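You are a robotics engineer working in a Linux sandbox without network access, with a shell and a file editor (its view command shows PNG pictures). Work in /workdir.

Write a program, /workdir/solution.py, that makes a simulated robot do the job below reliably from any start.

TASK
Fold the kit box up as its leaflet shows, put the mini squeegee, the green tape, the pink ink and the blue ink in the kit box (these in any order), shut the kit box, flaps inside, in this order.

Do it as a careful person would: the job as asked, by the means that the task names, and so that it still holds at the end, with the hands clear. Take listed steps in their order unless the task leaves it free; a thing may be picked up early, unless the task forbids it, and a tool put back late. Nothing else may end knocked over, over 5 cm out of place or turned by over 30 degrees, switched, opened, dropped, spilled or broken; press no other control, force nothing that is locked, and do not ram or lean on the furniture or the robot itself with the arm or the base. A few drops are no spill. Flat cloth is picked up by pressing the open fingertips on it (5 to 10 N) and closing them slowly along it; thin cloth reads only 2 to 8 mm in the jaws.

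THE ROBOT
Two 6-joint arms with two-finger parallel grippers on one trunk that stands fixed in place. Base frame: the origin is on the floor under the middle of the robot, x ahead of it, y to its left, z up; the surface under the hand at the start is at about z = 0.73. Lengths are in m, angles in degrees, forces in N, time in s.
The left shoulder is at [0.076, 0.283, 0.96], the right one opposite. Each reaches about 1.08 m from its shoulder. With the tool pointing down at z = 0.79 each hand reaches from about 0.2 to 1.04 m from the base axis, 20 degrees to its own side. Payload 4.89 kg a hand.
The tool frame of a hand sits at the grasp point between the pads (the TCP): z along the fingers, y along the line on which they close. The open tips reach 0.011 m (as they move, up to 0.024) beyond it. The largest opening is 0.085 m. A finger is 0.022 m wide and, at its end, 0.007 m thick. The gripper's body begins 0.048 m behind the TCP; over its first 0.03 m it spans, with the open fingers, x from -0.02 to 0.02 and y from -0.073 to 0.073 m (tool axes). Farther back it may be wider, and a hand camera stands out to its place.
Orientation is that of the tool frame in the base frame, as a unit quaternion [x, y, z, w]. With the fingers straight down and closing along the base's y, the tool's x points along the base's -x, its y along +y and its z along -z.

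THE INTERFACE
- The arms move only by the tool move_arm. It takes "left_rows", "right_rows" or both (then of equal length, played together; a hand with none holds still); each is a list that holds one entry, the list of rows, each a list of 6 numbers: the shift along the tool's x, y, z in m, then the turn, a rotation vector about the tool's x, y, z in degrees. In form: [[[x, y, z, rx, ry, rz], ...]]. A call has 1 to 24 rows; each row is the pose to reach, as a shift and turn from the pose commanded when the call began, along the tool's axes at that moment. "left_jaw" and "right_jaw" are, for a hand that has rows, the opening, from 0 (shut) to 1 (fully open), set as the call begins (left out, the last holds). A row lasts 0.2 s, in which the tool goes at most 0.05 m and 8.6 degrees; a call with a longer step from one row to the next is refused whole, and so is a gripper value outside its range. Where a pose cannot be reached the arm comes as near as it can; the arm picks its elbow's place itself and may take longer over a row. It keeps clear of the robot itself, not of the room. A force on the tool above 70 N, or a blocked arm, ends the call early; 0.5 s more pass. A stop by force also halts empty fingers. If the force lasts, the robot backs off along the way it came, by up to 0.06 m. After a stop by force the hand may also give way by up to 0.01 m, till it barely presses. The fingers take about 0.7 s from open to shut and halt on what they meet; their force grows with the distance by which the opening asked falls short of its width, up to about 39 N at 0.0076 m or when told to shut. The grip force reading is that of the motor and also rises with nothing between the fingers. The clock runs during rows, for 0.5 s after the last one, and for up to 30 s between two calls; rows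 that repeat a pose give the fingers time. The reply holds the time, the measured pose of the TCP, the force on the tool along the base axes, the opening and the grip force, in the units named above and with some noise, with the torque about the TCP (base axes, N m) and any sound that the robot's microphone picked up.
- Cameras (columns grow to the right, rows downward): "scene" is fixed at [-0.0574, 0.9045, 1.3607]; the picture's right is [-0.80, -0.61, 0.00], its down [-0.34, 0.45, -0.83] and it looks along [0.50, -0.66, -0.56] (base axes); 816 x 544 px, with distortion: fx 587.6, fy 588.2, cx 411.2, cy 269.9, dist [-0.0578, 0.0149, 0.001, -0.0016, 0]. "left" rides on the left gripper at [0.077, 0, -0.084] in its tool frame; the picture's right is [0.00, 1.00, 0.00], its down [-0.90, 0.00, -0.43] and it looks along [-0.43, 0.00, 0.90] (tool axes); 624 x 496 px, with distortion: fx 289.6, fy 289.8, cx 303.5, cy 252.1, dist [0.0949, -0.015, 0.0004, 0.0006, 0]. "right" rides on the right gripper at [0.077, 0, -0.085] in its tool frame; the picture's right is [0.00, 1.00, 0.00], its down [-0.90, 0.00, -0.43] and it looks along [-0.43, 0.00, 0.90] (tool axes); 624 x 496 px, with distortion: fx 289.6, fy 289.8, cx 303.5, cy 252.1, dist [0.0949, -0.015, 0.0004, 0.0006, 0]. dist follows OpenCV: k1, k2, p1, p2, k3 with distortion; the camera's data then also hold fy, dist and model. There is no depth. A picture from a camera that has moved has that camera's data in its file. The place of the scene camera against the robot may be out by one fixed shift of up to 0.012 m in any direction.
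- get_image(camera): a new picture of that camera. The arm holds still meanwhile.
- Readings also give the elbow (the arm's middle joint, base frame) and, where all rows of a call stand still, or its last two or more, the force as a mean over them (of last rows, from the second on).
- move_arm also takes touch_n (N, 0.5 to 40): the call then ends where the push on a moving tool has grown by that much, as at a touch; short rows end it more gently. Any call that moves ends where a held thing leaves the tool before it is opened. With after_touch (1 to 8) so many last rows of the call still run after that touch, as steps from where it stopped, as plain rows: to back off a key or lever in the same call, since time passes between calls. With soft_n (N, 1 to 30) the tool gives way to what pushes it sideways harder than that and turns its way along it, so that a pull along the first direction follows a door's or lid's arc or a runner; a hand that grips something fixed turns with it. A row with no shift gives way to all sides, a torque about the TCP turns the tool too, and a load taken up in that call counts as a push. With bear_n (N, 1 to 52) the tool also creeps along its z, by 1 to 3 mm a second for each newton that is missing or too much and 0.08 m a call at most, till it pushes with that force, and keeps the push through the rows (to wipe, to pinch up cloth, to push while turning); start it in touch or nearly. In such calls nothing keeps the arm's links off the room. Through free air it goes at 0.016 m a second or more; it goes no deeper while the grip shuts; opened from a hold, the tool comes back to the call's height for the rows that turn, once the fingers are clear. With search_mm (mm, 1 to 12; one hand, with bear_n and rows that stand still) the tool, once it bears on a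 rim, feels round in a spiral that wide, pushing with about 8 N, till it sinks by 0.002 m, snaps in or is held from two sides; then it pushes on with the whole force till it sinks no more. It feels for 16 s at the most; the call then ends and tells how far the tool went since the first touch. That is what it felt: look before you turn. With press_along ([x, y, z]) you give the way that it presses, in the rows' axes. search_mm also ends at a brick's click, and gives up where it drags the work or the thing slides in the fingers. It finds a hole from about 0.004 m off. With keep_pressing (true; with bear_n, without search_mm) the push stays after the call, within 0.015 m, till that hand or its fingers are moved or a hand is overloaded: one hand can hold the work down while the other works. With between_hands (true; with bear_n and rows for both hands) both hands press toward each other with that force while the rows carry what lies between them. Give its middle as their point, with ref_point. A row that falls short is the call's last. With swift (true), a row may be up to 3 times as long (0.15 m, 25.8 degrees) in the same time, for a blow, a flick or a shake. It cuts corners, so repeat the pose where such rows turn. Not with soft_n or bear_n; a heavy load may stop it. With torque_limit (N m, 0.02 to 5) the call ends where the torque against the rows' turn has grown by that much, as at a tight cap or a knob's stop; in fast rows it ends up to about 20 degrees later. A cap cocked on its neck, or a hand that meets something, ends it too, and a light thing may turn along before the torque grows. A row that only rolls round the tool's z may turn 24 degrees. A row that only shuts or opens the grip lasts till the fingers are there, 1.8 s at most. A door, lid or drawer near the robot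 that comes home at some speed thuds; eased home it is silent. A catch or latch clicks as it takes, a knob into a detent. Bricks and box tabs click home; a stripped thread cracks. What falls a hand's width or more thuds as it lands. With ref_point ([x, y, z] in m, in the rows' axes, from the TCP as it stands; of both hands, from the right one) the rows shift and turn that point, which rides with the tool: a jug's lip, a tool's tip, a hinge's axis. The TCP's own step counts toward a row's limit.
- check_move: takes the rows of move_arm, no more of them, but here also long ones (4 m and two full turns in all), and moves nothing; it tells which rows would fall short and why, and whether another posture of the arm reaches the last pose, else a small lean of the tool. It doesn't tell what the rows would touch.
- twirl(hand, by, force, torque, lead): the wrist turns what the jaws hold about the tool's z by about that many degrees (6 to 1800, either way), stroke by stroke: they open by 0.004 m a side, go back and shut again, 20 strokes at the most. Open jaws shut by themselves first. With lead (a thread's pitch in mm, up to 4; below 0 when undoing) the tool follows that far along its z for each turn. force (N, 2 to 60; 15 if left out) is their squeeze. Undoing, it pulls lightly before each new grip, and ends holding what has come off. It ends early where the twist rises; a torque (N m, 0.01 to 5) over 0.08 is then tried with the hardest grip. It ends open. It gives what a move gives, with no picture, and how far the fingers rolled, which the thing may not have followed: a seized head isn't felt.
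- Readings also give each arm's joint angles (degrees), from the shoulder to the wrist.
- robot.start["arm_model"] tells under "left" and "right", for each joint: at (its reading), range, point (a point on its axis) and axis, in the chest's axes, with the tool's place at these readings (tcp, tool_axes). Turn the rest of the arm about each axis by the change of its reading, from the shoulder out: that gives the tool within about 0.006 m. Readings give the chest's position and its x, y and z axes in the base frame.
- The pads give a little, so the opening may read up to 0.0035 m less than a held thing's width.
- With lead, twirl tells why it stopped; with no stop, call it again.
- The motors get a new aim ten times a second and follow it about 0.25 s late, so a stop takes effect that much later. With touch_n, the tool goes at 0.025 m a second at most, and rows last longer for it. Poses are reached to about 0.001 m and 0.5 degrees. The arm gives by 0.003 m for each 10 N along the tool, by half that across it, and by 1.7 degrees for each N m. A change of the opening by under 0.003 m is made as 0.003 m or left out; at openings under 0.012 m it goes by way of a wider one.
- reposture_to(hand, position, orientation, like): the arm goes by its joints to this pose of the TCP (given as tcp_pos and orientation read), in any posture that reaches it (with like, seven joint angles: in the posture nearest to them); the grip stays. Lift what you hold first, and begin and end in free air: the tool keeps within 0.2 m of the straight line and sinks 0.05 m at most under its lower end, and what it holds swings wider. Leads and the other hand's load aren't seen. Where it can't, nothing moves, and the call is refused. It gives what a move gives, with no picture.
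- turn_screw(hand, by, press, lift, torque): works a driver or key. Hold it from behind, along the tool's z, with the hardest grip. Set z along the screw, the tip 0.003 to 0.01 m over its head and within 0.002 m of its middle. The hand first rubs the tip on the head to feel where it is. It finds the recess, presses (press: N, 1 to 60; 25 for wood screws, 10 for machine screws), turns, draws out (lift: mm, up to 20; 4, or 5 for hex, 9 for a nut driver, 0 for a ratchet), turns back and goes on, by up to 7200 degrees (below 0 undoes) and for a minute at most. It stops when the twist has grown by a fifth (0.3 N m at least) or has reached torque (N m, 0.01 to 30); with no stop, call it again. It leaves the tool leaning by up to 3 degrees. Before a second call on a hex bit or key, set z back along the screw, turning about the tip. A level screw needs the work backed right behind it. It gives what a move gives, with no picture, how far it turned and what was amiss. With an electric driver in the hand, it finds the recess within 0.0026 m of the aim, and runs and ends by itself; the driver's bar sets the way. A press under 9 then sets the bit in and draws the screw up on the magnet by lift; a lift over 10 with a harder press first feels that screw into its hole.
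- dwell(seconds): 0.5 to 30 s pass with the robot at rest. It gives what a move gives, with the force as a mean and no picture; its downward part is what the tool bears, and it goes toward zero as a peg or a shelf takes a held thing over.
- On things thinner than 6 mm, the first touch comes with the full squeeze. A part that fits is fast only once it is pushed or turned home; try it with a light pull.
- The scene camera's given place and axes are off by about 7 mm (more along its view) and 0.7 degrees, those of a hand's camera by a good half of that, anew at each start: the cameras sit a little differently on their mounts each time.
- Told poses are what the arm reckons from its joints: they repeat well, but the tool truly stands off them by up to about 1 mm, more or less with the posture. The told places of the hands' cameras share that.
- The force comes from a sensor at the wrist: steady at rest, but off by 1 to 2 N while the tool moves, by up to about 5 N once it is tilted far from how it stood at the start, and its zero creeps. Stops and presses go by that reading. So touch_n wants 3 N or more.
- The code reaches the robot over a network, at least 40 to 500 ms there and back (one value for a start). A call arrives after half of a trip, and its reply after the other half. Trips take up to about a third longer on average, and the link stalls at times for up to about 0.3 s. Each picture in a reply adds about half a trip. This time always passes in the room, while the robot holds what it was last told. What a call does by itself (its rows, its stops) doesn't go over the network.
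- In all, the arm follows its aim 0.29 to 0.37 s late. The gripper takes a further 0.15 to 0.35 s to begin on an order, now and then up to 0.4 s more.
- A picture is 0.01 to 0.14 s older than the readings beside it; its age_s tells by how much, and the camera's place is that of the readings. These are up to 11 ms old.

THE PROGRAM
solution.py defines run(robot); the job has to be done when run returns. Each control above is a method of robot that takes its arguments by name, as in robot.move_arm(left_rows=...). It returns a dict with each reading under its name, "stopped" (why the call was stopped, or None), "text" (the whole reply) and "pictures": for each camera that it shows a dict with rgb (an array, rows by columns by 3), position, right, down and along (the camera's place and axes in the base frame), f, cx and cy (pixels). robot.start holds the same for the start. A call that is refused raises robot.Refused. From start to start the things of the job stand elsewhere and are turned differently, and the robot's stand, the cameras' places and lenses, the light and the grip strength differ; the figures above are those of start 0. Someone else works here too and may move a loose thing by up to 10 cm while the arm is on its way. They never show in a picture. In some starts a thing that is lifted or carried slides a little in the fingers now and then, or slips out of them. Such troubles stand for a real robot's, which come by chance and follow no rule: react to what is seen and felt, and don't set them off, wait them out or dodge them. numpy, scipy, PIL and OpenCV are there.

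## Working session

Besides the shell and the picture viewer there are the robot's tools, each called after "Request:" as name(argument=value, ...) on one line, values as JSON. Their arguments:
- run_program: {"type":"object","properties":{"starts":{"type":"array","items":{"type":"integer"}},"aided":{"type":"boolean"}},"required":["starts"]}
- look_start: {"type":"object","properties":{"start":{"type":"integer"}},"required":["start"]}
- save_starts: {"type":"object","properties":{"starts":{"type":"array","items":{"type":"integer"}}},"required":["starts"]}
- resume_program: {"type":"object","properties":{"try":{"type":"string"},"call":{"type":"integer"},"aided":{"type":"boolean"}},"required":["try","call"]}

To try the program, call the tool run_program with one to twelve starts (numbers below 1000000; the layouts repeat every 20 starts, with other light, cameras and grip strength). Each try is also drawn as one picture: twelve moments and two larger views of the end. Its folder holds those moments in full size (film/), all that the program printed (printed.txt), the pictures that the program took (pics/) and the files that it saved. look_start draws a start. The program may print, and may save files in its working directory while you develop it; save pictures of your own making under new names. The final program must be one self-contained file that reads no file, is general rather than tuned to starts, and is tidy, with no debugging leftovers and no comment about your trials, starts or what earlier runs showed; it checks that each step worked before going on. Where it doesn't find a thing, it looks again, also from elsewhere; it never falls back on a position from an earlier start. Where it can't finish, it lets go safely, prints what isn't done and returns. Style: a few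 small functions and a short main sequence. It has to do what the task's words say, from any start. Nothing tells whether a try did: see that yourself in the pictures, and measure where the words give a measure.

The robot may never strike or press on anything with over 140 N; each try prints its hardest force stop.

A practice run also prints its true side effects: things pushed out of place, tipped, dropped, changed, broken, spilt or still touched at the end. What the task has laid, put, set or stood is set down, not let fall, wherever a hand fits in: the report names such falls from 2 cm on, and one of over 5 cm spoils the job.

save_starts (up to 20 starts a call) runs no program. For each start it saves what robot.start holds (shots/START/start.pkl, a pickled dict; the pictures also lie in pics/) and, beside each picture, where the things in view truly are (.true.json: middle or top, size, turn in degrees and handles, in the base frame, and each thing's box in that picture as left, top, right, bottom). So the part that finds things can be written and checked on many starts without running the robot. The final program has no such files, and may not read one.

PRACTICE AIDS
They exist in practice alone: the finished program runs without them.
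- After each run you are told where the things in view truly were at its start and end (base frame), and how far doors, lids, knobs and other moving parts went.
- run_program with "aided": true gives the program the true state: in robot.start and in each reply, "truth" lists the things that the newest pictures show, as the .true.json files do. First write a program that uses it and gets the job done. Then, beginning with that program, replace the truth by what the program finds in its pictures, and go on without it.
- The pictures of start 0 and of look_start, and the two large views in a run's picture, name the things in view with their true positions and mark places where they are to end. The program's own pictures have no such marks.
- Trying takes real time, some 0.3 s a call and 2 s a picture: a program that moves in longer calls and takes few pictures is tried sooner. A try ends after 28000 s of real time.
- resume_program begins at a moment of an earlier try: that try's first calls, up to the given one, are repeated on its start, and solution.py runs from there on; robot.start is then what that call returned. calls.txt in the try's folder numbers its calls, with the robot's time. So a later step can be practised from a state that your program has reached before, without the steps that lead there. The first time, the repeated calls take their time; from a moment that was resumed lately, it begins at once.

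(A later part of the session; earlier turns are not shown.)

View /tmp/end_c.png

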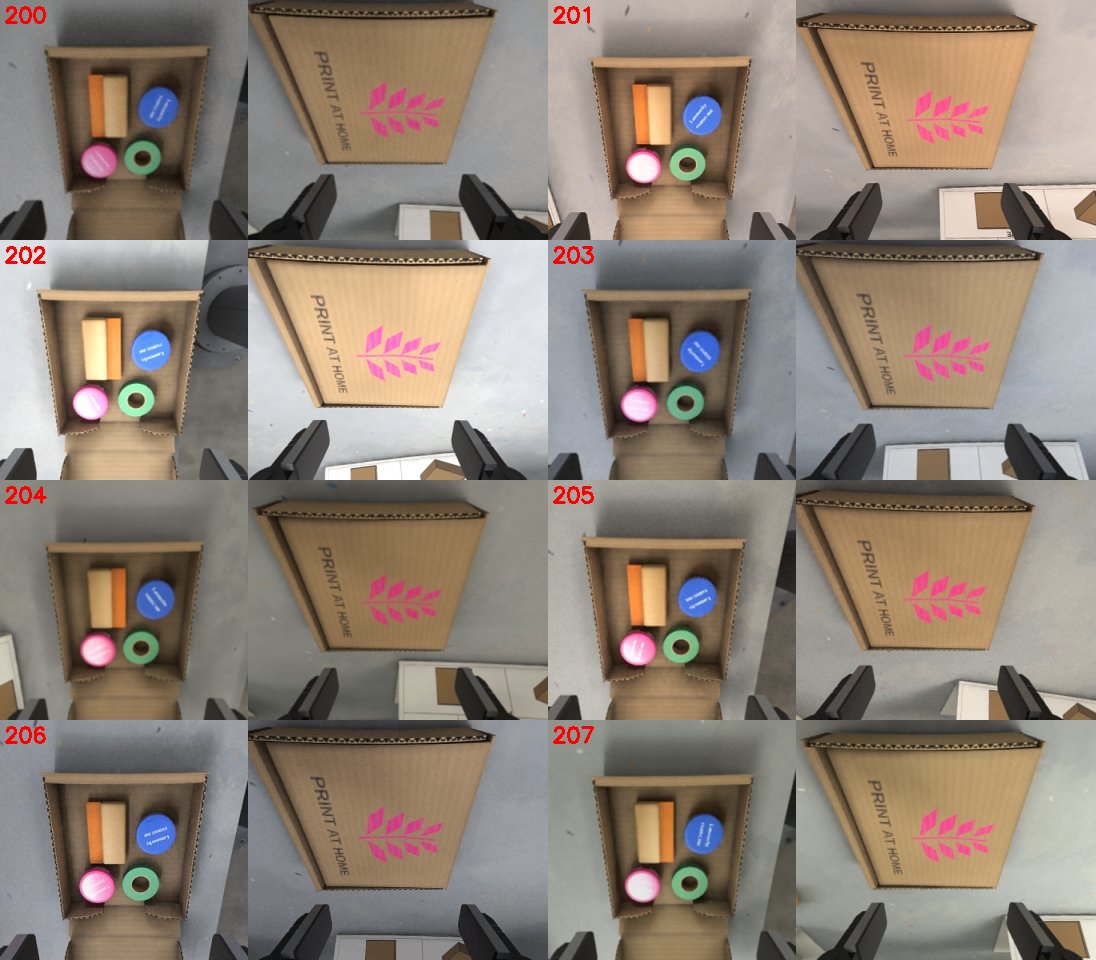

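```bash
cd /workdir && sed -n 1,420p solution.py
```

```text
"""Fold the kit box, put the four things in and shut it.

The hand cameras find the blank and the things. Whatever is in the way is put aside, and the
blank is slid to where both arms can work. One hand pins the card while the other bends each
panel past its place, as the creases spring back. A picture after each step shows if it worked.

Lengths are in mm and angles in degrees. The box frame has its origin on the table under
the middle of the box floor, y toward the lid and z up.
"""
import re
from collections import namedtuple
from contextlib import suppress

import cv2
import numpy as np
from scipy.optimize import least_squares
from scipy.spatial.transform import Rotation

HANDS = ('left', 'right')
UP = np.array([0., 0., 1.])
TIP = 23.7                      # how far the shut fingertips reach beyond the TCP
HALF = 11.                      # half the width of a finger
CAMERA = (77., 0., -85.)        # place of a hand's camera, in the tool's axes
TABLE_Z = 730.                  # height of the table top
CARD = 3.                       # thickness of the card
SIDE_X, END_Y = 86.5, 91.7      # creases round the box floor
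RIM = 51.1                      # height of the rolled front wall


class Failed(Exception):
    """A step did not work."""


# ---------------------------------------------------------------- geometry

def vec(*values):
    return np.array(values, float)


def sin(angle):
    return np.sin(np.radians(angle))


def cos(angle):
    return np.cos(np.radians(angle))


def bearing(direction):
    return np.degrees(np.arctan2(direction[1], direction[0]))


def turned(axis, angle):
    return Rotation.from_rotvec(np.multiply(axis, angle), degrees=True).as_matrix()


def tool(heading, lean_x=0., lean_y=0.):
    """Fingers down and the camera toward heading, then the wrist leant toward +x and +y."""
    upright = turned(UP, heading) @ np.diag([1., -1., -1.])
    return turned(vec(-lean_y, lean_x, 0), 1.) @ upright


def finger_reach(opening):
    """How far the fingertips reach beyond the TCP at this opening."""
    return np.interp(opening, [0, 21, 42, 64, 85], [TIP, 24, 22, 18, 11])


class Frame:
    """A place and a turn on the table."""

    def __init__(self, x, y, yaw=0.):
        self.origin, self.yaw, self.axes = vec(x, y, TABLE_Z), yaw, turned(UP, yaw)

    def toward(self, other, share):
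        x, y, _ = self.origin + share * (other.origin - self.origin)
        return Frame(x, y, self.yaw + share * (other.yaw - self.yaw))

    def near(self, other, distance, angle=360.):
        return (np.linalg.norm(self.origin - other.origin) < distance
                and abs(self.yaw - other.yaw) < angle)

    def to_base(self, points):
        return np.asarray(points, float) @ self.axes.T + self.origin

    def to_local(self, points):
        return (np.asarray(points, float) - self.origin) @ self.axes

    def pose(self, point, axes, spot=(0, 0, TIP)):
        """The TCP pose that puts a spot of the hand (tool axes) at a point of this frame."""
        return self.to_base(point - axes @ np.asarray(spot, float)), self.axes @ axes


TABLE = Frame(0, 0)
FRONT_SPOT = Frame(385, 160)    # where both arms have room to fold the walls
LID_SPOT = Frame(395, 20)       # where both arms have room to work on the lid


# ---------------------------------------------------------------- the arms

def split(start, poses, counts):
    """The poses in between, with the given number of steps for each leg."""
    steps = []
    for (p0, r0), (p1, r1), count in zip([start] + poses, poses, counts):
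        twist = Rotation.from_matrix(r0.T @ r1).as_rotvec(degrees=True)
        steps += [(p0 + (p1 - p0) * k / count, r0 @ turned(twist, k / count))
                  for k in range(1, count + 1)]
    return steps


def the_safe_way_round(start, poses):
    """The same path, with a pose added halfway where the wrist might turn toward its stop."""
    path = [start]
    for pose in poses:
        headings = [bearing(axes[:, 0]) % 360 for _, axes in (path[-1], pose)]
        if np.ptp(headings) > 140:
            path.append(((path[-1][0] + pose[0]) / 2, tool(np.mean(headings))))
        path.append(pose)
    return path[1:]


def gap(one, other):
    """Distance and angle between two poses."""
    return (np.linalg.norm(one[0] - other[0]),
            np.degrees(Rotation.from_matrix(one[1].T @ other[1]).magnitude()))


def row(start, pose):
    shift = start[1].T @ (pose[0] - start[0]) / 1000
    twist = Rotation.from_matrix(start[1].T @ pose[1]).as_rotvec(degrees=True)
    return [float(value) for value in (*shift, *twist)]


class Rig:
    """The robot, moved by poses in the base frame."""

    def __init__(self, robot):
        self.robot, self.reading, self.clicks = robot, robot.start, 0
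        self.aim = {hand: self.pose(hand) for hand in HANDS}
        self.mount, self.white = {hand: np.zeros(6) for hand in HANDS}, {}
        self.box, self.laden = None, False

    def pose(self, hand):
        return (1000 * vec(*self.reading[hand + '_tcp_pos']),
                Rotation.from_quat(self.reading[hand + '_orientation']).as_matrix())

    def spot(self, hand, spot=(0, 0, TIP)):
        position, axes = self.pose(hand)
        return position + axes @ np.asarray(spot, float)

    def force(self, hand):
        return vec(*self.reading[hand + '_wrist_force'])

    def opening(self, hand):
        return 1000 * self.reading[hand + '_grip_width']

    def wait(self, seconds):
        self.reading = self.robot.dwell(seconds=seconds)

    def play(self, steps, options):
        """One call of the arms. Returns how many of the steps are done."""
        rows = {hand + '_rows': [[row(self.aim[hand], pose) for pose in poses]]
                for hand, poses in steps.items()}
        self.reading = self.robot.move_arm(**rows, **options)
        text = self.reading['text']
        self.clicks += sum(heard.count('click') for heard in re.findall('heard:.*', text))
        cut_short = self.reading['stopped'] or 'out of reach' in text
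        for hand, poses in steps.items():
            self.aim[hand] = self.pose(hand) if cut_short else poses[-1]
            if 'bear_n' in options and not cut_short:
                position, axes = poses[-1]
                self.aim[hand] = vec(*position[:2], self.pose(hand)[0][2]), axes
        if 'out of reach' in text:
            raise Failed('a hand cannot reach its place')
        stop = re.search(r'stopped in row (\d+)', text)
        return int(stop.group(1)) - 1 if stop else len(poses)

    def move_both(self, paths, step=45., turn=8., laden=False, **options):
        """Follow the paths. Returns whether a touch, or the loss of a load, ended them."""
        for _ in range(40):
            legs = [[gap(*leg) for leg in zip([self.aim[hand]] + poses, poses)]
                    for hand, poses in paths.items()]
            counts = np.ceil((np.array(legs) / (step, turn)).max(axis=(0, 2)) + 1e-6).astype(int)
            paths = {hand: split(self.aim[hand], poses, counts) for hand, poses in paths.items()}
            done = self.play({hand: poses[:24] for hand, poses in paths.items()}, options)
            why = self.reading['stopped']
            if why and 'left the tool' not in why:
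                if 'touch_n' in options and 'limit' not in why:
                    return True
                raise Failed('a hand was stopped: ' + why)
            if why and laden:
                return True
            if done >= counts.sum():
                return False
            paths = {hand: poses[done:] for hand, poses in paths.items()}
        raise Failed('a move keeps being stopped')

    def move(self, hand, poses, opening=None, **options):
        if opening is not None:
            options[hand + '_jaw'] = opening / 85
        return self.move_both({hand: list(poses)}, **options)

    def travel(self, hand, poses, opening=None):
        """A move that ends at rest in free air, where the aim is matched to the reading."""
        self.move(hand, the_safe_way_round(self.aim[hand], poses) + [poses[-1]] * 2, opening)
        self.aim[hand] = self.pose(hand)

    def reaches(self, hand, poses):
        rows = {hand + '_rows': [[row(self.aim[hand], pose) for pose in poses]]}
        return 'every row is in reach' in self.robot.check_move(**rows)['text']

    def grip(self, hand, opening):
        self.move(hand, [self.aim[hand]] * 4, opening)

    def press(self, hand, force, poses=None, **options):
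        """Bear straight down, and go on doing so until this hand moves again."""
        down = [float(value) for value in self.aim[hand][1].T @ -UP]
        self.move(hand, poses or [self.aim[hand]] * 3, bear_n=force, keep_pressing=True,
                  press_along=down, **options)

    def feel_table(self, hand, pose):
        """Come down to a pose that should just touch the table. Returns how much higher that is."""
        position, axes = pose
        self.move(hand, [(position + height * UP, axes) for height in (15, 5, 5)])
        free = self.pose(hand)[0][2]
        self.move(hand, [(position - 2.3 * UP, axes)] * 2, step=1.2)
        return max(self.pose(hand)[0][2] - free + 5, -.5)     # the finger may be past the edge

    def rise(self, hand, height, opening=None):
        """Go straight up until the fingertips are that high over the table."""
        position, axes = self.aim[hand]
        lift = max(0., TABLE_Z + height - self.spot(hand)[2])
        self.travel(hand, [(position + lift * UP, axes)], opening)


# ---------------------------------------------------------------- pictures

CELL = 2.                       # size of a cell in a map of the table
MAP_X, MAP_Y = np.meshgrid(np.arange(150., 810., CELL), np.arange(-520., 740., CELL), indexing='ij')
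MAP_CORNER = vec(MAP_X[0, 0], MAP_Y[0, 0])


def map_cells(points):
    """Columns and rows in the map, of points in the base frame."""
    return (np.asarray(points)[..., :2] - MAP_CORNER)[..., ::-1] / CELL


def draw(shapes, margin=0.):
    """A map of polygons in the base frame, grown by a margin."""
    mask = np.zeros(MAP_X.shape, np.uint8)
    for shape in shapes:
        cv2.fillPoly(mask, [np.int32(map_cells(shape) * 16)], 1, shift=4)
    return room(mask) <= margin


def room(mask):
    """How far each cell of a map is from the mask."""
    return CELL * cv2.distanceTransform(np.uint8(mask == 0), cv2.DIST_L2, 5)


def read_map(values, points):
    columns, rows = np.int32(np.round(map_cells(points))).T
    return values[np.clip(rows, 0, values.shape[0] - 1), np.clip(columns, 0, values.shape[1] - 1)]


class Picture:
    """A picture of a hand camera. A mount is a shift and a turn of the camera, in its own axes."""

    def __init__(self, data, mount, white):
        self.position = 1000 * vec(*data['position'])
        self.axes = np.array([data['right'], data['down'], data['along']], float)
        self.focal, self.centre = vec(data['f'], data['fy']), vec(data['cx'], data['cy'])
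        self.lens, self.mount = data['dist'], mount
        self.rgb = np.asarray(data['rgb'], np.float32) / np.float32(white)

    def eye(self):
        return self.position + self.mount[:3] @ self.axes

    def project(self, points):
        seen = (points - self.eye()) @ self.axes.T @ turned(self.mount[3:], 1.)
        depth = np.maximum(seen[..., 2], 1.)
        x, y = np.clip(seen[..., 0] / depth, -2, 2), np.clip(seen[..., 1] / depth, -2, 2)
        k1, k2, p1, p2, k3 = self.lens
        rr = x * x + y * y
        spread = np.minimum(rr, 2.5)
        gain = 1 + spread * (k1 + spread * (k2 + spread * k3))
        across = x * gain + 2 * p1 * x * y + p2 * (rr + 2 * x * x)
        down = y * gain + 2 * p2 * x * y + p1 * (rr + 2 * y * y)
        return self.centre + self.focal * np.stack([across, down], -1)

    def at(self, points):
        """The colours in front of a grid of points; black outside the picture."""
        return cv2.remap(self.rgb, np.float32(self.project(points)), None, cv2.INTER_LINEAR)

    def from_above(self, height=0.):
        """A map of the colours, true to scale at that height over the table."""
        return self.at(np.stack([MAP_X, MAP_Y, np.full_like(MAP_X, TABLE_Z + height)], -1))


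def tint(rgb):
    """How much browner than the table a colour is: about 0.18 for card."""
    return (rgb[..., 0] - rgb[..., 2]) / (rgb[..., 0] + rgb[..., 2] + .05)


def brown(rgb):
    """Red less blue: about 0.35 for card in the light, and near 0 for the table, floor or hand."""
    return rgb[..., 0] - rgb[..., 2]


def table_colour(data):
    """The colour of the table in a picture that shows much of it."""
    rgb = np.float32(data['rgb'][:300]).reshape(-1, 3)
    rgb = rgb[rgb.max(1) > .6 * np.median(rgb.max(1))]
    tints = tint(rgb)
    return np.median(rgb[np.abs(tints - np.percentile(tints, 25)) < .03], 0)


def look(rig, hand, poses):
    """Take a picture, with the jaws open, at the end of this path."""
    rig.travel(hand, poses, opening=85)
    data = rig.robot.get_image(camera=hand)['pictures'][hand]
    if hand not in rig.white:
        rig.white[hand] = table_colour(data)
    return Picture(data, rig.mount[hand], rig.white[hand])


# ---------------------------------------------------------------- finding the box

def mirrored(half):
    half = np.array([(x, y, 0) for x, y in half], float)
    return np.vstack([half, half[::-1] * (-1, 1, 1)])


BLANK = mirrored(((81, -194), (84, -148.5), (123, -148.5), (133, -128), (135, -88), (135, 88),
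                  (133, 123.5), (123, 143.5), (84, 146), (104, 157), (116, 172), (122, 190),
                  (122, 291), (82, 306), (77, 312.5), (66, 352.8)))
TRAY = mirrored(((89, -93), (89, 90)))
# Straight stretches of the outline on the side x > 0: start, end and height.
FRONT_EDGES = (((0, -193), (26, -193), CARD), ((32, -195.8), (62, -195.8), CARD),
               ((81.2, -189), (83.7, -153), CARD))
SIDE_EDGES = (((93, -148.6), (119, -148.6), CARD), ((133, -124), (133, -94), CARD),
              ((134.8, -84), (134.8, 84), CARD), ((133, 94), (133, 120), CARD))
LID_EDGES = (((122, 195), (122, 287), CARD), ((118, 292.5), (87, 304.5), CARD),
             ((75.8, 317), (67.2, 348.5), CARD), ((62, 352.8), (0, 352.8), CARD))
BLANK_EDGES = FRONT_EDGES + SIDE_EDGES + LID_EDGES
WALL_EDGES = (((0, -93.4), (78, -93.4), 50.5), ((88, -80), (88, 80), 50))


def match_shape(pictures, shape, height):
    """Where a shape best fits the card in the pictures, or None."""
    maps = [picture.from_above(height)[::2, ::2] for picture in pictures]
    votes = sum(np.clip((tint(rgb) - .1) * 20, -1, 1) * (rgb.max(-1) > .4) for rgb in maps)
    half = int(np.abs(shape).max() / (2 * CELL)) + 15
    card = np.pad(np.float32(np.clip(votes, -1, 1)), half)
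    best, found = .5, None
    for yaw in range(-44, 45, 2):
        corners = (shape @ turned(UP, yaw).T)[:, 1::-1] / (2 * CELL) + half
        inside = np.zeros((2 * half + 1, 2 * half + 1), np.float32)
        cv2.fillPoly(inside, [np.int32(corners * 16)], 1, shift=4)
        template = 2 * inside - cv2.dilate(inside, np.ones((11, 11)))
        scores = cv2.matchTemplate(card, template, cv2.TM_CCORR) / np.abs(template).sum()
        peak = np.unravel_index(scores.argmax(), scores.shape)
        if scores[peak] > best:
            best, found = scores[peak], Frame(MAP_X[::2, ::2][peak], MAP_Y[::2, ::2][peak], yaw)
    return found


def edge_points(edges, spacing=6.):
    """Points on top of the edges and of their mirror images, and the way out of the card there."""
    points, normals = [], []
    for start, end, height in edges:
        along = vec(*end) - start
        length = np.linalg.norm(along)
        for point in np.linspace(start, end, int(length / spacing) + 1):
            for side in (1, -1):
                points.append((side * point[0], point[1], height))
                normals.append((side * along[1] / length, -along[0] / length, 0))
    return np.array(points), np.array(normals)


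def find_edges(picture, box, points, normals, search):
    """Where the card ends near each point. Returns the points found, their normals and pixels."""
    facing = ((box.to_local(picture.eye()) - points) * normals).sum(1) > 0
    points = np.where(facing[:, None], points * (1, 1, .06), points)
    offsets = np.arange(-search - 6, search + 4.01, .25)
    lines = points[:, None] + offsets[:, None] * normals[:, None]
    colours = np.mean([picture.at(box.to_base(lines + aside * np.cross(UP, normals)[:, None]))
                       for aside in range(-3, 4)], 0)
    profile = brown(colours)
    inner, outer = profile[:, :12].mean(1), profile[:, -6:].mean(1)
    card = profile > (outer + np.where(points[:, 2] > CARD, .3, .5) * (inner - outer))[:, None]
    ends = offsets[-1] + .125 - .25 * card[:, ::-1].argmax(1)
    good = ((inner > .12) & (outer < .4 * inner) & (outer > -.1) & (np.abs(ends) < search + 1)
            & (colours[:, -6:].max(-1).min(1) > .3))
    pixels = picture.project(box.to_base(points + ends[:, None] * normals))
    return points[good], normals[good], pixels[good]


def misfit(picture, box, points, normals, pixels):
    """By how many pixels each edge lies beside the place where it should be."""
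    here = picture.project(box.to_base(points))
    along = picture.project(box.to_base(points + np.cross(UP, normals))) - here
    along /= np.linalg.norm(along, axis=1, keepdims=True) + 1e-9
    return ((pixels - here) * along[:, ::-1] * (-1, 1)).sum(1)


def splayed(points, normals, splay):
    """The points, with those on top of the side walls moved outward."""
    return points + splay * normals * (1, 0, 0) * (points[:, 2:] > CARD)


def fit_edges(pictures, box, edges, calibrate=False):
    """The box, fitted to these edges, or None. Can fit the mount of the camera as well."""
    points, normals = edge_points(edges)
    mount, splay = pictures[0].mount, 0.

    def residuals(values):
        if calibrate:
            mount[:] = values[4:]
        errors = [misfit(picture, Frame(*values[:3]), splayed(p, n, values[3]), n, pixels)
                  for picture, (p, n, pixels) in zip(pictures, found)]
        return np.concatenate(errors + [values[3:] / (4, 4, 4, 4, .5, .5, .5)[:len(values) - 3]])
```

```bash
cd /workdir && sed -n 420,800p solution.py
```

```text
        return np.concatenate(errors + [values[3:] / (4, 4, 4, 4, .5, .5, .5)[:len(values) - 3]])

    for search in (12, 6, 4, 4):
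        found = [find_edges(picture, box, points, normals, search) for picture in pictures]
        if (np.abs(np.vstack([edge[1] for edge in found])[:, :2]) > .8).sum(0).min() < 4:
            return None
        start = np.r_[box.origin[:2], box.yaw, splay, mount if calibrate else []]
        values = least_squares(residuals, start, loss='soft_l1', f_scale=.4).x
        box, splay = Frame(*values[:3]), values[3]
    return box if np.median(np.abs(residuals(values))) < 1 else None


def shows_card(picture, box, start, end):
    """Whether card is seen along this line of the box frame."""
    colours = picture.at(box.to_base(np.linspace(start, end, 20))[None])[0]
    return np.mean((tint(colours) > .11) & (brown(colours) > .12)) > .25


# ---------------------------------------------------------------- finding the things

# Hue and least saturation of the coloured part, its size, its height and the depth of its side;
# then the size of the whole thing, the height of the fingertips on it and its place in the box.
Thing = namedtuple('Thing', 'hue saturation patch height side size grip place')
THINGS = {
    'green tape': Thing(140, .2, (52, 52), 19, 10, (52, 52), 5, (-24, 48)),
    'pink ink': Thing(330, .2, (50, 50), 28, 10, (50, 50), 16, (40, 48)),
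    'mini squeegee': Thing(22, .57, (80, 18), 12, 0, (80, 50), 4, (24, -24)),
    'blue ink': Thing(222, .25, (50, 50), 28, 10, (50, 50), 16, (-40, -25)),
}


def is_round(thing):
    return thing.size[0] == thing.size[1]


def paled_by_glare(thing):
    return thing._replace(saturation=.8 * thing.saturation)


def footprint(thing, frame):
    x, y = np.divide(thing.size, 2)
    if is_round(thing):
        return frame.to_base([(x * cos(a), y * sin(a), 0) for a in range(0, 360, 20)])
    return frame.to_base(mirrored(((x, -y), (x, y))))


def find_thing(picture, thing):
    """Where the thing lies, by the patch of its colour that has the right size, or None."""
    rgb = picture.from_above(thing.height)
    hue, saturation, value = cv2.split(cv2.cvtColor(rgb, cv2.COLOR_RGB2HSV))
    mask = ((np.abs((hue - thing.hue + 180) % 360 - 180) < 22) & (saturation > thing.saturation)
            & (saturation * value > .2))
    cleaning = cv2.MORPH_CLOSE if is_round(thing) else cv2.MORPH_OPEN
    mask = cv2.morphologyEx(np.uint8(mask), cleaning, np.ones((3, 3)))
    best, found = 12., None
    for contour in cv2.findContours(mask, cv2.RETR_EXTERNAL, cv2.CHAIN_APPROX_NONE)[0]:
        corners = cv2.boxPoints(cv2.minAreaRect(contour))[:, ::-1] * CELL + MAP_CORNER
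        across, along = sorted(np.diff(corners[:3], axis=0), key=np.linalg.norm)
        error = np.abs(np.linalg.norm([along, across], axis=1) + CELL - thing.patch).max()
        if error < best:
            eye, middle = picture.eye(), corners.mean(0)
            middle += (middle - eye[:2]) * thing.side / 2 / (eye[2] - TABLE_Z)
            best, found = error, Frame(*middle, bearing(along))
    return found if found is None or is_round(thing) else with_handle(picture, thing, found)


def with_handle(picture, thing, blade):
    """The whole squeegee, from its blade: the wooden handle lies on one side of it."""
    def wood(side):
        points = [[(x, side * y, 18) for x in range(-35, 36, 5)] for y in range(13, 40, 3)]
        return np.minimum(brown(picture.at(blade.to_base(points))), .4).mean()

    shift = max((1, -1), key=wood) * (thing.size[1] - thing.patch[1]) / 2
    return Frame(*blade.to_base((0, shift, 0))[:2], blade.yaw)


def open_table(picture, known, box):
    """Map of the plain table round the box, counting the known things in with it."""
    rgb = cv2.blur(picture.from_above(), (2, 2))
    light = rgb.mean(-1)
    rough = cv2.morphologyEx(light, cv2.MORPH_GRADIENT, np.ones((3, 3)))
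    plain = known | (np.ptp(rgb, axis=-1) < .15 * light) & (light > .5) & (rough < .13 * light)
    _, labels, stats, _ = cv2.connectedComponentsWithStats(np.uint8(~plain))
    specks = stats[:, [cv2.CC_STAT_WIDTH, cv2.CC_STAT_HEIGHT]].max(1) * CELL < 22
    labels = cv2.connectedComponents(np.uint8(room(~plain & ~specks[labels]) > 9))[1]
    return room(labels == read_map(labels, box.origin)) <= 9


def best_sighting(pictures, thing):
    """Where the thing lies by the nearest picture that shows it, or None."""
    seen = [(np.linalg.norm(picture.eye() - frame.origin), frame)
            for picture in pictures if (frame := find_thing(picture, thing))]
    return min(seen, key=lambda sighting: sighting[0])[1] if seen else None


class Survey:
    """What lies where on the table."""

    def __init__(self, pictures, box):
        self.things = {name: frame for name, thing in THINGS.items()
                       if (frame := best_sighting(pictures, thing))}
        known = draw([box.to_base(BLANK)] + self.footprints(), 14)
        self.clutter = ~np.any([open_table(picture, known, box) for picture in pictures], 0)
        self.tall = (room(room(~self.clutter) > 45) < 50) & (MAP_X > 500)
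        self.clutter |= draw([box.to_base(TRAY)], 16) & ~draw([box.to_base(TRAY * .92)])

    def footprints(self, but=None):
        return [footprint(THINGS[name], frame)
                for name, frame in self.things.items() if name != but]

    def obstacles(self, but):
        return self.clutter | draw(self.footprints(but))


# ---------------------------------------------------------------- folding

def hold_down(rig, hand, box, y, lean):
    """Pin the card to the table with both fingertips, the wrist leaning out of the way."""
    axes, spot = tool(90, 0, lean), (HALF * np.sign(lean), 0, 22)
    rig.travel(hand, [box.pose((0, y, 110), axes, spot)], opening=42)
    rig.move(hand, [box.pose((0, y, 9), axes, spot)])
    rig.press(hand, 45)
    if abs(box.to_local(rig.spot(hand, spot))[2] - CARD) > 5:
        raise Failed('the card is not where it was to be held')


def edge_finger(box, crease, outward, axes):
    """Poses of the finger's leading edge, by distance out from a crease and by height."""
    crease, outward = vec(*crease, 0), vec(*outward, 0)
    spot = (-HALF * np.sign(axes[:, 0] @ outward), 0, TIP)
    lean = np.degrees(np.arcsin(abs(axes[2, 1])))
    corner = 3 * sin(lean) + 4 * (1 - cos(lean))
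    return lambda out, up: box.pose(crease + out * outward + (up + corner) * UP, axes, spot)


def pry_up(rig, hand, at, width, push, dip=0.):
    """Push on the edge of a flat panel and carry it upward by friction. Returns the table's level.

    An arm that pushes toward the trunk gives way upward; the dip makes up for that.
    """
    rig.travel(hand, [at(width + 5, 90)], opening=0)
    low = rig.feel_table(hand, at(width + 5, 0)) + .3
    rig.move(hand, [at(width + 5, low)] * 2 + [at(width, low), at(width - push, low - dip)], step=3)
    rig.move(hand, [at(width * cos(a) - push, low - dip + (width - 3) * sin(a))
                    for a in range(0, 45, 4)])
    return low


def fold_panel(rig, hand, at, width, angle, push=9., dip=0.):
    """Pry a flat panel up, take it lower down and hold it at an angle until the crease has set."""
    low = pry_up(rig, hand, at, width, push, dip) + 1.5
    rig.move(hand, [at(width + 5, 30), at(width + 5, 8), at(width + 5, low)])
    rig.move(hand, [at((width - 5) * cos(a) - 2, max(low, width * sin(a) - 10))
                    for a in range(10, 61, 5)])
    reach = .79 * width
    arc = [at(reach * cos(a) + 1.5 * sin(a), 1.5 + reach * sin(a) - 1.5 * cos(a))
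           for a in (40, 55, *range(70, angle, 10), angle)]
    rig.move(hand, arc[2:])
    rig.wait(5)
    rig.move(hand, arc[-2::-1] + [at(reach, 100)])


def fold_side(rig, box, side):
    axes = tool(180, 0, -20)
    rig.travel('right', [box.pose((100 * side, -130, 110), axes)])
    at = edge_finger(box, (SIDE_X * side, -5), (side, 0), axes)
    fold_panel(rig, 'right', at, 48.5, 150, dip=2.5 * (side > 0))
    rig.move('right', [box.pose((100 * side, -130, 110), axes)])


def fold_wing(rig, box, side):
    axes = tool(180, 0, -22)
    rig.travel('right', [box.pose((100 * side, 80, 100), axes)])
    at = edge_finger(box, (82 * side, 215), (side, 0), axes)
    fold_panel(rig, 'right', at, 40, 165, dip=2.5 * (side > 0))
    rig.move('right', [box.pose((100 * side, 80, 100), axes)])


def fold_ear(rig, box, side, end, wall_angle):
    """Sweep an ear round its upright crease, well past square."""
    normal, flat = vec(side * sin(wall_angle), 0, 0), vec(0, end, 0)
    crease = vec(side * (SIDE_X + 12 * cos(wall_angle)), end * 88.2, 0)

    def at(angle, height=12, clear=11.5):
        along = flat * cos(angle) - normal * sin(angle)
        outside = normal * cos(angle) + flat * sin(angle)
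        return box.pose(crease + 38 * along + clear * outside + height * UP, tool(180, 0, -10))

    rig.travel('right', [at(0, 92, 30)], opening=0)
    rig.move('right', [at(0, 12, 30)] + [at(a) for a in (*range(0, 155, 15), 155)])
    rig.wait(4)
    rig.move('right', [at(145), at(135), at(135, 92)])


def crease_front(rig, box):
    """Crease the inner wall far over, then the front wall square."""
    axes = tool(270, -10)
    at = edge_finger(box, (0, -143), (0, -1), axes)
    pry_up(rig, 'right', at, 50, 6)
    rig.move('right', [at(*p) for p in ((20, 38), (12, 38), (5, 36), (-5, 33), (-15, 29),
                                        (-25, 23), (-32, 19))], step=6)
    rig.wait(4)
    rig.move('right', [at(0, 40), at(20, 70)])
    fold_panel(rig, 'right', edge_finger(box, (0, -END_Y), (0, -1), axes), 56.4, 92, push=7)


def straddle(box, y, z, opening, lean=0.):
    """The right hand astride the front wall, by the place of its outer fingertip."""
    middle = (-30, y + opening / 2 * cos(lean), z + opening / 2 * sin(lean))
    return box.pose(middle, tool(180, 0, -lean), (0, 0, finger_reach(opening)))


def roll_front(rig, box):
    """One finger stands the front wall up while the other turns the inner wall over the ears."""
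    rig.travel('right', [straddle(box, -200, 110, 85), straddle(box, -170, 80, 85, 40)], opening=85)
    rig.move('right', [straddle(box, -140, 38, 85, 40)])
    rig.move('right', [straddle(box, -93, 42, 85, 40)], step=8)
    for opening in (74, 63, 52, 42, 32):
        rig.move('right', [straddle(box, -93, 42, opening, 40)], opening)
    for z, lean in ((42, 25), (40, 10), (36, 0), (28, 0), (20, 0), (12, 0)):
        rig.move('right', [straddle(box, -93, z, 32, lean)], step=4, turn=4)
    for opening in (24, 18, 13, 9):
        rig.move('right', [straddle(box, -93, 12, opening)] * 2, opening)
    rig.grip('right', 0)


def seat_tabs(rig, box):
    """While the right hand squeezes the roll, the left pushes its tabs down into their slots."""
    axes = tool(90, 22, 0)
    rig.rise('left', 110)
    rig.travel('left', [box.pose((62, 0, 100), axes), box.pose((62, -86, 70), axes)], opening=0)
    for z in range(52, 24, -3):
        rig.move('left', [box.pose((62, -86, z), axes)] * 2, step=4)
        if rig.force('left')[2] > 53:
            break
    for opening in (11, 0):
        rig.grip('right', opening)
    rig.move('left', [box.pose((62, -86, 75), axes), box.pose((62, 40, 120), axes)])


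def lock_front(rig, box):
    """Roll the front wall over the ears and push until both tabs have clicked into their slots."""
    rig.clicks = 0
    roll_front(rig, box)
    for _ in range(3):
        seat_tabs(rig, box)
        if rig.clicks >= 2:
            break
    rig.grip('right', 30)
    rig.rise('right', 110)
    rig.travel('right', [box.pose((0, -160, 200), tool(180))])
    hold_down(rig, 'left', box, 10, 30)


# ---------------------------------------------------------------- the lid

def rim_pose(box, lean, z=RIM):
    """The right fingertip on top of the front wall, overhanging its inner face."""
    return box.pose((0, -END_Y, z), tool(270, 0, -lean), (5.5, 0, TIP))


def hold_rim(rig, box):
    rig.travel('right', [rim_pose(box, 35, 110)], opening=0)
    rig.move('right', [rim_pose(box, 35, RIM + 5)])
    rig.press('right', 25)


def rock_on_rim(rig, box, lean):
    spot, axes = vec(5.5, 0, TIP), rim_pose(box, lean)[1]
    position, now = rig.aim['right']
    rig.press('right', 25, [(position + (now - axes) @ spot, axes)], turn=4)


def lid_finger(box, y, z, lean=0.):
    return box.pose((0, y, z), tool(90, 0, lean), (-HALF, 0, TIP))


def behind_lid(box, angles):
    """The left finger under the far edge of the lid, as lid and back wall rise together."""
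    return [box.pose((0, END_Y + 222 * cos(a), 222 * sin(a)), tool(90, 0, np.clip(55 - a, 0, 35)),
                     (-HALF, 0, TIP - 25)) for a in angles]


def get_behind_lid(rig, box, angle):
    position, axes = behind_lid(box, [angle])[0]
    position = position + box.axes @ (0, 45, 0)
    rig.travel('left', [(vec(*position[:2], TABLE_Z + 260), tool(90)), (position, axes)], opening=0)


def on_lid(box, angle, reach=120.):
    """The left finger on the outside of the lid; angle is 90 upright and 180 shut."""
    y = END_Y + reach * cos(angle) + 1.5 * sin(angle)
    z = 49.4 + reach * sin(angle) - 1.5 * cos(angle)
    return lid_finger(box, y, z, np.clip((angle - 110) / 2, 0, 20))


def fold_flap(rig, box):
    """The flap is only bent square: left springy, it is what keeps the lid shut."""
    rig.travel('left', [lid_finger(box, 360, 110)])
    hold_down(rig, 'right', box, 170, -30)
    fold_panel(rig, 'left', edge_finger(box, (0, 312.5), (0, 1), tool(90, -10)), 40, 100, dip=.8)


def lift_lid(rig, box):
    """Take the far wing and lift the lid off the table, so that a finger gets behind it."""
    def at(angle, above=0.):
        along, across, up = (vec(0, cos(angle + a), sin(angle + a)) for a in (0, 90, 65))
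        point = vec(82, END_Y, 1.5) + 151 * along + 12 * across + above * up
        return box.pose(point, tool(90, 0, 25 - angle))

    hold_rim(rig, box)
    rig.travel('left', [at(0, 80)], opening=42)
    rig.move('left', [at(0)])
    rig.grip('left', 0)
    rig.move('left', [at(a) for a in range(5, 56, 5)])
    rig.wait(3)
    rig.move('left', [at(a) for a in (45, 35, 28)])
    rig.grip('left', 42)
    rig.move('left', [at(28, 80), lid_finger(box, 300, 240), lid_finger(box, 360, 220)])


def raise_back_wall(rig, box):
    hold_rim(rig, box)
    get_behind_lid(rig, box, 12)
    rig.move('left', behind_lid(box, (12, 16, 20, 25, 30, 35, 40, 50, 60, 70, 80, 90, 96)), step=25)
    rig.wait(4)
    rig.move('left', behind_lid(box, (80, 70, 60, 50, 40, 30)) + [lid_finger(box, 350, 120)])


def shut_lid(rig, box):
    """The left finger brings the lid down; the right one holds the box and steers the flap in."""
    def ease_down(*angles):
        if rig.move('left', [on_lid(box, a) for a in angles], step=4, touch_n=35):
            rig.move('left', [on_lid(box, a) for a in (160, 140, 120, 100)], step=15)
            raise Failed('the lid is caught on something')

    hold_rim(rig, box)
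    get_behind_lid(rig, box, 20)
    rig.move('left', behind_lid(box, (20, 30, 40, 50, 60, 70, 80, 90, 96)))
    rig.move('left', [on_lid(box, 105, 149), on_lid(box, 112, 135)]
             + [on_lid(box, a) for a in (120, 130, 140, 150, 155)], step=15)
    rock_on_rim(rig, box, 22)
    rock_on_rim(rig, box, 12)
    ease_down(160, 164, 168, 171)
    rock_on_rim(rig, box, 30)
    ease_down(175, 178)
    rig.wait(3)
    rig.rise('left', 150)


# ---------------------------------------------------------------- looking round

SURVEY_VIEWS = [TABLE.pose(eye, tool(180), CAMERA) for eye in ((320, -170, 545), (330, 200, 500))]
CLOSE_VIEWS = [TABLE.pose(eye, tool(heading), CAMERA) for eye, heading in
               (((375, 275, 325), 135), ((400, 45, 385), 270), ((435, 120, 355), 330))]
OTHER_VIEWS = [TABLE.pose(eye, tool(225), CAMERA) for eye in ((480, -200, 450), (400, 50, 450))]


def stand_aside(rig):
    """Both hands up, and the left one out of the right camera's way."""
    for hand in HANDS:
        rig.rise(hand, 280)
    rig.travel('left', [TABLE.pose((500, 520, 310), tool(180))])


def look_round(rig, views):
    return [look(rig, 'right', [view]) for view in views]


def find_box(rig, shape, edges, pictures, calibrate=False):
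    """Find the box anew in these pictures, or else in more of them."""
    for views in ([], OTHER_VIEWS, SURVEY_VIEWS):
        pictures = pictures * (views is not SURVEY_VIEWS) + look_round(rig, views)
        rough = match_shape(pictures, shape, edges[0][2])
        box = rough and fit_edges(pictures, rough, edges, calibrate)
        if box:
            rig.box = box
            return
    raise Failed('the kit box is not to be seen')
```

```bash
cd /workdir && sed -n 800,1180p solution.py
```

```text
def survey_table(rig, pictures):
    """A survey from these pictures, and from more of them while a thing is missing."""
    for views in ([], OTHER_VIEWS[:1], OTHER_VIEWS[1:], CLOSE_VIEWS[1:2]):
        pictures = pictures + look_round(rig, views)
        survey = Survey(pictures, rig.box)
        if len(survey.things) == len(THINGS):
            break
    return survey


def is_inside(box, frame):
    return np.abs(box.to_local(frame.origin)[:2]).max() < SIDE_X


# ---------------------------------------------------------------- moving the things

OVER_THINGS, OVER_WALLS = 38., 63.      # heights at which a thing is carried
LEANS = (0, -15, -28, 15)       # near the trunk, the arm only gets down with its wrist leaning


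def grasp(thing, way, height, lean=0.):
    """The right hand on a thing that is at that height. The camera is toward the way's x."""
    tips = height + thing.grip + HALF * abs(sin(lean))
    return way.pose((0, 0, tips), tool(0, lean), (0, 0, finger_reach(thing.size[1])))


def ways_to_grasp(survey, name, frame):
    """Ways to have the hand on a thing there, each with a score for its room; the best first."""
    thing = THINGS[name]
    low, tall = room(survey.obstacles(name)), room(survey.tall)
    fingers = [(x, side * (thing.size[1] / 2 + y), 0)
               for side in (1, -1) for x in (-HALF, 0, HALF) for y in (8, 15)]
    body = [(x, side * y, 0)
            for side in (1, -1) for x, y in ((-55, 35), (-20, 73), (0, 73), (20, 73), (100, 0))]

    def score(way):
        return (min(*read_map(low, way.to_base(fingers)), 12) / 12
                + min(*read_map(tall, way.to_base(body)), 30) / 15 - abs(way.yaw - 240) / 1000)

    lengthwise = [heading for heading in frame.yaw % 180 + vec(0, 180) if 95 < heading < 340]
    ways = [Frame(*frame.origin[:2], heading)
            for heading in (range(135, 316, 15) if is_round(thing) else lengthwise)]
    return sorted(((score(way), way) for way in ways), key=lambda scored: -scored[0])


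def in_reach(rig, thing, ways, leans):
    """The first of these ways that the arm can take, and the lean that it needs."""
    for lean in leans:
        for _, way in ways:
            if rig.reaches('right', [grasp(thing, way, height, lean) for height in (170, 60, 0)]):
                return way, lean
    return None, 0


def drawn_in(pose):
    """The same pose, away from the trunk and from the tall things on the far side of the table."""
    position, axes = pose
    return vec(np.clip(position[0], 350, 480), *position[1:]), axes


def aim_at(rig, survey, name):
    """Look at the thing from close by. Returns the way to take it, if it is seen, and the lean."""
    thing, frame = THINGS[name], survey.things[name]
    for _ in range(4):
        way, lean = in_reach(rig, thing, ways_to_grasp(survey, name, frame), LEANS)
        if way is None:
            raise Failed(f'the {name} is out of reach')
        above = grasp(thing, way, 170, lean)
        picture = look(rig, 'right', [drawn_in(above), above])
        frame = find_thing(picture, thing) or find_thing(picture, paled_by_glare(thing))
        if frame is None:
            break
        twist = 0 if is_round(thing) else (frame.yaw - way.yaw + 90) % 180 - 90
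        if frame.near(way, 12) and abs(twist) < 12:
            return Frame(*frame.origin[:2], way.yaw + twist), lean
    return None, 0


def pick_up(rig, thing, way, lean):
    """Come down round the thing and grip it. Returns whether it is in the hand."""
    width = thing.size[1]
    floor, clear = (CARD, OVER_WALLS) if is_inside(rig.box, way) else (0, OVER_THINGS)
    rig.move('right', [grasp(thing, way, clear - thing.grip, lean)], opening=width + 16)
    if not rig.move('right', [grasp(thing, way, floor, lean)], step=8, touch_n=6):
        rig.grip('right', width - 9)
        rig.laden = abs(rig.opening('right') - width) < 5
        if not rig.laden:
            rig.grip('right', width + 16)
    return rig.laden


def set_down(rig, thing, place, lean, height):
    """Carry the thing over at that height and lower it until it stands."""
    position, axes = rig.aim['right']
    above = grasp(thing, place, height, lean)
    lifted = vec(*position[:2], above[0][2]), axes
    floor = CARD if is_inside(rig.box, place) else 0
    path = [lifted, drawn_in(lifted), drawn_in(above), above]
    if not rig.move('right', path, step=30, laden=True):
        rig.move('right', [grasp(thing, place, floor - 2, lean)], step=8, touch_n=5, laden=True)
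    rig.grip('right', thing.size[1] + 7)
    rig.laden = False


def transfer(rig, survey, name, place, height):
    """One go at bringing a thing to a place. The next survey shows whether it got there."""
    way, lean = aim_at(rig, survey, name)
    if way and pick_up(rig, THINGS[name], way, lean):
        set_down(rig, THINGS[name], place, lean, height)
    rig.rise('right', 130)
    rig.move('right', [drawn_in(rig.aim['right'])])


def free_place(rig, survey, name, zone):
    """The nearest spot outside the zone where there is room for the thing and the hand."""
    thing, (x, y, _) = THINGS[name], survey.things[name].origin
    least, ample = (30, 55) if is_round(thing) else (50, 62)
    clearance = room(survey.obstacles(name))
    score = (np.minimum(clearance, ample) + np.minimum(room(survey.tall), 90) / 3
             - np.hypot(MAP_X - x, MAP_Y - y) / 25)
    score[(room(zone) < least) | (clearance < least + 4) | (MAP_Y < -380)] = -np.inf
    while np.isfinite(score.max()):
        peak = np.unravel_index(score.argmax(), score.shape)
        ways = ways_to_grasp(survey, name, Frame(MAP_X[peak], MAP_Y[peak], 90))
        place, _ = in_reach(rig, thing, ways[:2], leans=[0])
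        if place:
            return place
        score[np.hypot(MAP_X - MAP_X[peak], MAP_Y - MAP_Y[peak]) < 25] = -np.inf
    raise Failed(f'there is no room to put the {name} aside')


# ---------------------------------------------------------------- making room

NOOK = mirrored(((110, -182), (110, -140)))     # room for a finger at the front of the blank


def work_zone(box, goal, shapes):
    """Where these shapes pass as the box slides to the goal, and where the hands will work."""
    stages = [box.toward(goal, share) for share in np.linspace(0, 1, 15)]
    return (draw([stage.to_base(shape) for stage in stages for shape in shapes], 10)
            | draw([LID_SPOT.to_base(mirrored(((175, -130), (175, 500))))]))


def cage(hand, box, slack, height):
    """The left jaws round a corner of the flap, the right finger in the opposite nook."""
    out = vec(cos(53), sin(53), 0)
    if hand == 'right':
        return box.pose(vec(-91, -159.6, height) - slack * out, tool(270, 10))
    return box.pose(vec(66, 352.8, height) + (slack - 8) * out, tool(233), (0, 0, finger_reach(50)))


def slide_blank(rig, goal):
    """Take the blank lightly between both hands and slide it over the table."""
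    box, low = rig.box, {}

    def move(*stages, **options):
        return rig.move_both({hand: [cage(hand, frame, slack, low[hand]) for frame, slack in stages]
                              for hand in HANDS}, **options)

    for hand, opening in (('right', 0), ('left', 50)):
        rig.travel(hand, [cage(hand, box, 9, 290), cage(hand, box, 9, 60)], opening)
        low[hand] = rig.feel_table(hand, cage(hand, box, 9, 0)) + .8
    path = [(box.toward(goal, share), -1) for share in np.linspace(0, 1, 11)]
    beside_the_card = max(low.values()) < CARD + .3
    if beside_the_card and not move((box, 9), (box, 9), (box, -1), step=3, touch_n=25):
        if not move(*path, step=12, turn=2, touch_n=25):
            move((goal, 8), step=4)
    stand_aside(rig)


def slide_tray(rig, goal):
    """Take the box by its front wall and pull it over the table."""
    box = rig.box
    rig.travel('right', [straddle(box, -102, 110, 28), straddle(box, -102, 60, 28)], opening=28)
    rig.move('right', [straddle(box, -102, 32, 28)], step=8, touch_n=8)
    rig.grip('right', 0)
    if 3 < rig.opening('right') < 13:
        rig.move('right', [straddle(goal, -102, 32, 28)], step=15, turn=3)
    rig.grip('right', 24)
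    stand_aside(rig)


def make_room(rig, goal, folded):
    """Put aside what is in the way, and slide the box to where both hands can work on it."""
    shape, edges = (TRAY, WALL_EDGES) if folded else (BLANK, BLANK_EDGES)
    slide = slide_tray if folded else slide_blank
    stand_aside(rig)
    for _ in range(16):
        pictures = look_round(rig, SURVEY_VIEWS)
        find_box(rig, shape, edges, pictures)
        survey = survey_table(rig, pictures)
        zone = work_zone(rig.box, goal, [shape] if folded else [shape, NOOK])
        in_way = [name for name, frame in survey.things.items()
                  if (draw([footprint(THINGS[name], frame)]) & zone).any()
                  and not (folded and is_inside(rig.box, frame))]
        if in_way:
            name = max(in_way, key=lambda n: ways_to_grasp(survey, n, survey.things[n])[0][0])
            place = free_place(rig, survey, name, zone)
            transfer(rig, survey, name, place, OVER_WALLS if folded else OVER_THINGS)
        elif rig.box.near(goal, 15, 3):
            return
        else:
            slide(rig, goal)
    raise Failed('no room could be made for the box')


# ---------------------------------------------------------------- the stages of the job

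# What is folded, the ends of a line where card is seen until it is, and how it is folded.
FRONT_FOLDS = (('right side', (121, -70, CARD), (121, 40, CARD), fold_side, 1),
               ('left side', (-121, -70, CARD), (-121, 40, CARD), fold_side, -1),
               ('left front ear', (-98, -112, 0), (-98, -135, 0), fold_ear, -1, -1, 82),
               ('right front ear', (98, -112, 0), (98, -135, 0), fold_ear, 1, -1, 82),
               ('inner wall', (-60, -137, CARD), (60, -137, CARD), crease_front),
               ('front wall', (-60, -101, 0), (60, -101, 0), lock_front))
BACK_FOLDS = (('left back ear', (-96, 115, 0), (-96, 138, 0), fold_ear, -1, 1, 89),
              ('right back ear', (96, 115, 0), (96, 138, 0), fold_ear, 1, 1, 89),
              ('right wing', (109, 200, CARD), (109, 280, CARD), fold_wing, 1),
              ('left wing', (-109, 200, CARD), (-109, 280, CARD), fold_wing, -1))
LID_FOLDS = (('flap', (-50, 346, CARD), (50, 346, CARD), fold_flap),
             ('lid', (-50, 296, CARD), (50, 296, CARD), lift_lid),
             ('back wall', (-50, 250, CARD), (50, 250, CARD), raise_back_wall))
CLEAR_OF_A_SHUT_BOX = (((94, -75, RIM + 1), (94, -30, RIM + 1)),
                       ((-50, -99, RIM + 1), (50, -99, RIM + 1)),
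                       ((-70, 135, 0), (0, 135, 0)))
TRAY_VIEW = ((0, -90, 330), tool(270), WALL_EDGES)


def measure(rig, eye, axes, edges, needed=True):
    """Look at the box from this place over it, and fit it anew. Returns the picture."""
    picture = look(rig, 'right', [rig.box.pose(eye, axes, CAMERA)])
    box = fit_edges([picture], rig.box, edges)
    if box is None and needed:
        raise Failed('the box is not where it was')
    rig.box = box or rig.box
    return picture


def view_in_place(rig, spot, folded, view):
    """Take a view that measures the box; if the box has strayed, find it and bring it back."""
    with suppress(Failed):
        picture = view()
        if rig.box.near(spot, 30, 6):
            return picture
    make_room(rig, spot, folded)
    return view()


def view_tray(rig):
    return view_in_place(rig, LID_SPOT, True, lambda: measure(rig, *TRAY_VIEW))


def work_through(rig, picture, look_again, folds):
    """Make each fold, again if need be, until a picture shows that it has worked."""
    for what, start, end, fold, *arguments in folds:
        tries = 0
        while shows_card(picture, rig.box, start, end):
            if tries == 3:
                raise Failed(f'the {what} would not fold')
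            fold(rig, rig.box, *arguments)
            picture, tries = look_again(), tries + 1


def lay_out(rig):
    stand_aside(rig)
    find_box(rig, BLANK, BLANK_EDGES, look_round(rig, SURVEY_VIEWS + CLOSE_VIEWS), calibrate=True)
    make_room(rig, FRONT_SPOT, folded=False)


def fold_front(rig):
    def look_again(needed=False):
        return measure(rig, (0, -110, 400), tool(180, 13, -12), FRONT_EDGES + LID_EDGES, needed)

    def hold_and_look():
        rig.travel('right', [rig.box.pose((0, -160, 300), tool(180))])
        hold_down(rig, 'left', rig.box, 10, 30)
        return look_again(needed=True)

    picture = view_in_place(rig, FRONT_SPOT, False, hold_and_look)
    work_through(rig, picture, look_again, FRONT_FOLDS)


def fold_back(rig):
    def look_again(needed=False):
        return measure(rig, (0, 50, 400), tool(180, 13, -12), WALL_EDGES, needed)

    make_room(rig, LID_SPOT, folded=True)
    rig.travel('right', [rig.box.pose((0, 0, 300), tool(180))])
    hold_down(rig, 'left', rig.box, 235, 30)
    work_through(rig, look_again(needed=True), look_again, BACK_FOLDS)
    rig.rise('left', 110)


def raise_lid(rig):
    def look_again():
        rig.rise('right', 110)
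        view_tray(rig)
        over_lid = rig.box.pose((0, 400, 340), tool(90), CAMERA)
        return look(rig, 'left', [lid_finger(rig.box, 360, 230), over_lid])

    work_through(rig, look_again(), look_again, LID_FOLDS)


def place_in(box, name):
    return Frame(*box.to_base((*THINGS[name].place, 0))[:2], box.yaw + 270)


def is_packed(box, name, frame):
    """Whether the thing lies at its place, clear of where the wings and the flap go."""
    corners = box.to_local(footprint(THINGS[name], frame))
    return frame.near(place_in(box, name), 14) and np.abs(corners[:, :2]).max() < 80


def pack(rig):
    for _ in range(12):
        survey = survey_table(rig, [view_tray(rig)] + look_round(rig, SURVEY_VIEWS[:1]))
        unpacked = [name for name, frame in survey.things.items()
                    if not is_packed(rig.box, name, frame)]
        if not unpacked:
            break
        name = max(unpacked, key=lambda name: is_inside(rig.box, survey.things[name]))
        transfer(rig, survey, name, place_in(rig.box, name), OVER_WALLS)
    missing = unpacked + [name for name in THINGS if name not in survey.things]
    if missing:
        raise Failed('not in the box: ' + ', '.join(missing))


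def shut(rig):
    view_tray(rig)
    shut_lid(rig, rig.box)
    stand_aside(rig)
    measure(rig, *TRAY_VIEW, needed=False)
    picture = look(rig, 'right', [rig.box.pose((-110, 20, 220), tool(180, -18), CAMERA)])
    rig.rise('right', 280)
    if any(shows_card(picture, rig.box, *line) for line in CLEAR_OF_A_SHUT_BOX):
        raise Failed('the lid is not down')


STAGES = (('lay the box out', lay_out),
          ('fold the front', fold_front),
          ('fold the back', fold_back),
          ('raise the lid', raise_lid),
          ('put the things in', pack),
          ('shut the box', shut))


def let_go(rig):
    """Set down what is in the hand, loosen both grips and lift the hands clear."""
    for hand in HANDS:
        try:
            position, axes = rig.aim[hand] = rig.pose(hand)
            if rig.laden and hand == 'right':
                on_table = vec(*position[:2], TABLE_Z + TIP), axes
                rig.move(hand, [on_table], step=8, touch_n=5, laden=True)
                rig.laden = False
            rig.grip(hand, min(85, rig.opening(hand) + 14))
            rig.rise(hand, 200)
        except (Failed, rig.robot.Refused) as trouble:
            print(f'The {hand} hand could not get clear: {trouble}')


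def attempt(rig, what, stage):
    for _ in range(3):
        try:
            stage(rig)
            return True
        except (Failed, rig.robot.Refused) as trouble:
            print(f'Could not {what}: {trouble}')
            let_go(rig)
    return False


def run(robot):
    rig = Rig(robot)
    for done, (what, stage) in enumerate(STAGES):
        if not attempt(rig, what, stage):
            print('Not done:', ', '.join(what for what, _ in STAGES[done:]))
            return
    print('The kit box is folded, packed and shut.')
```

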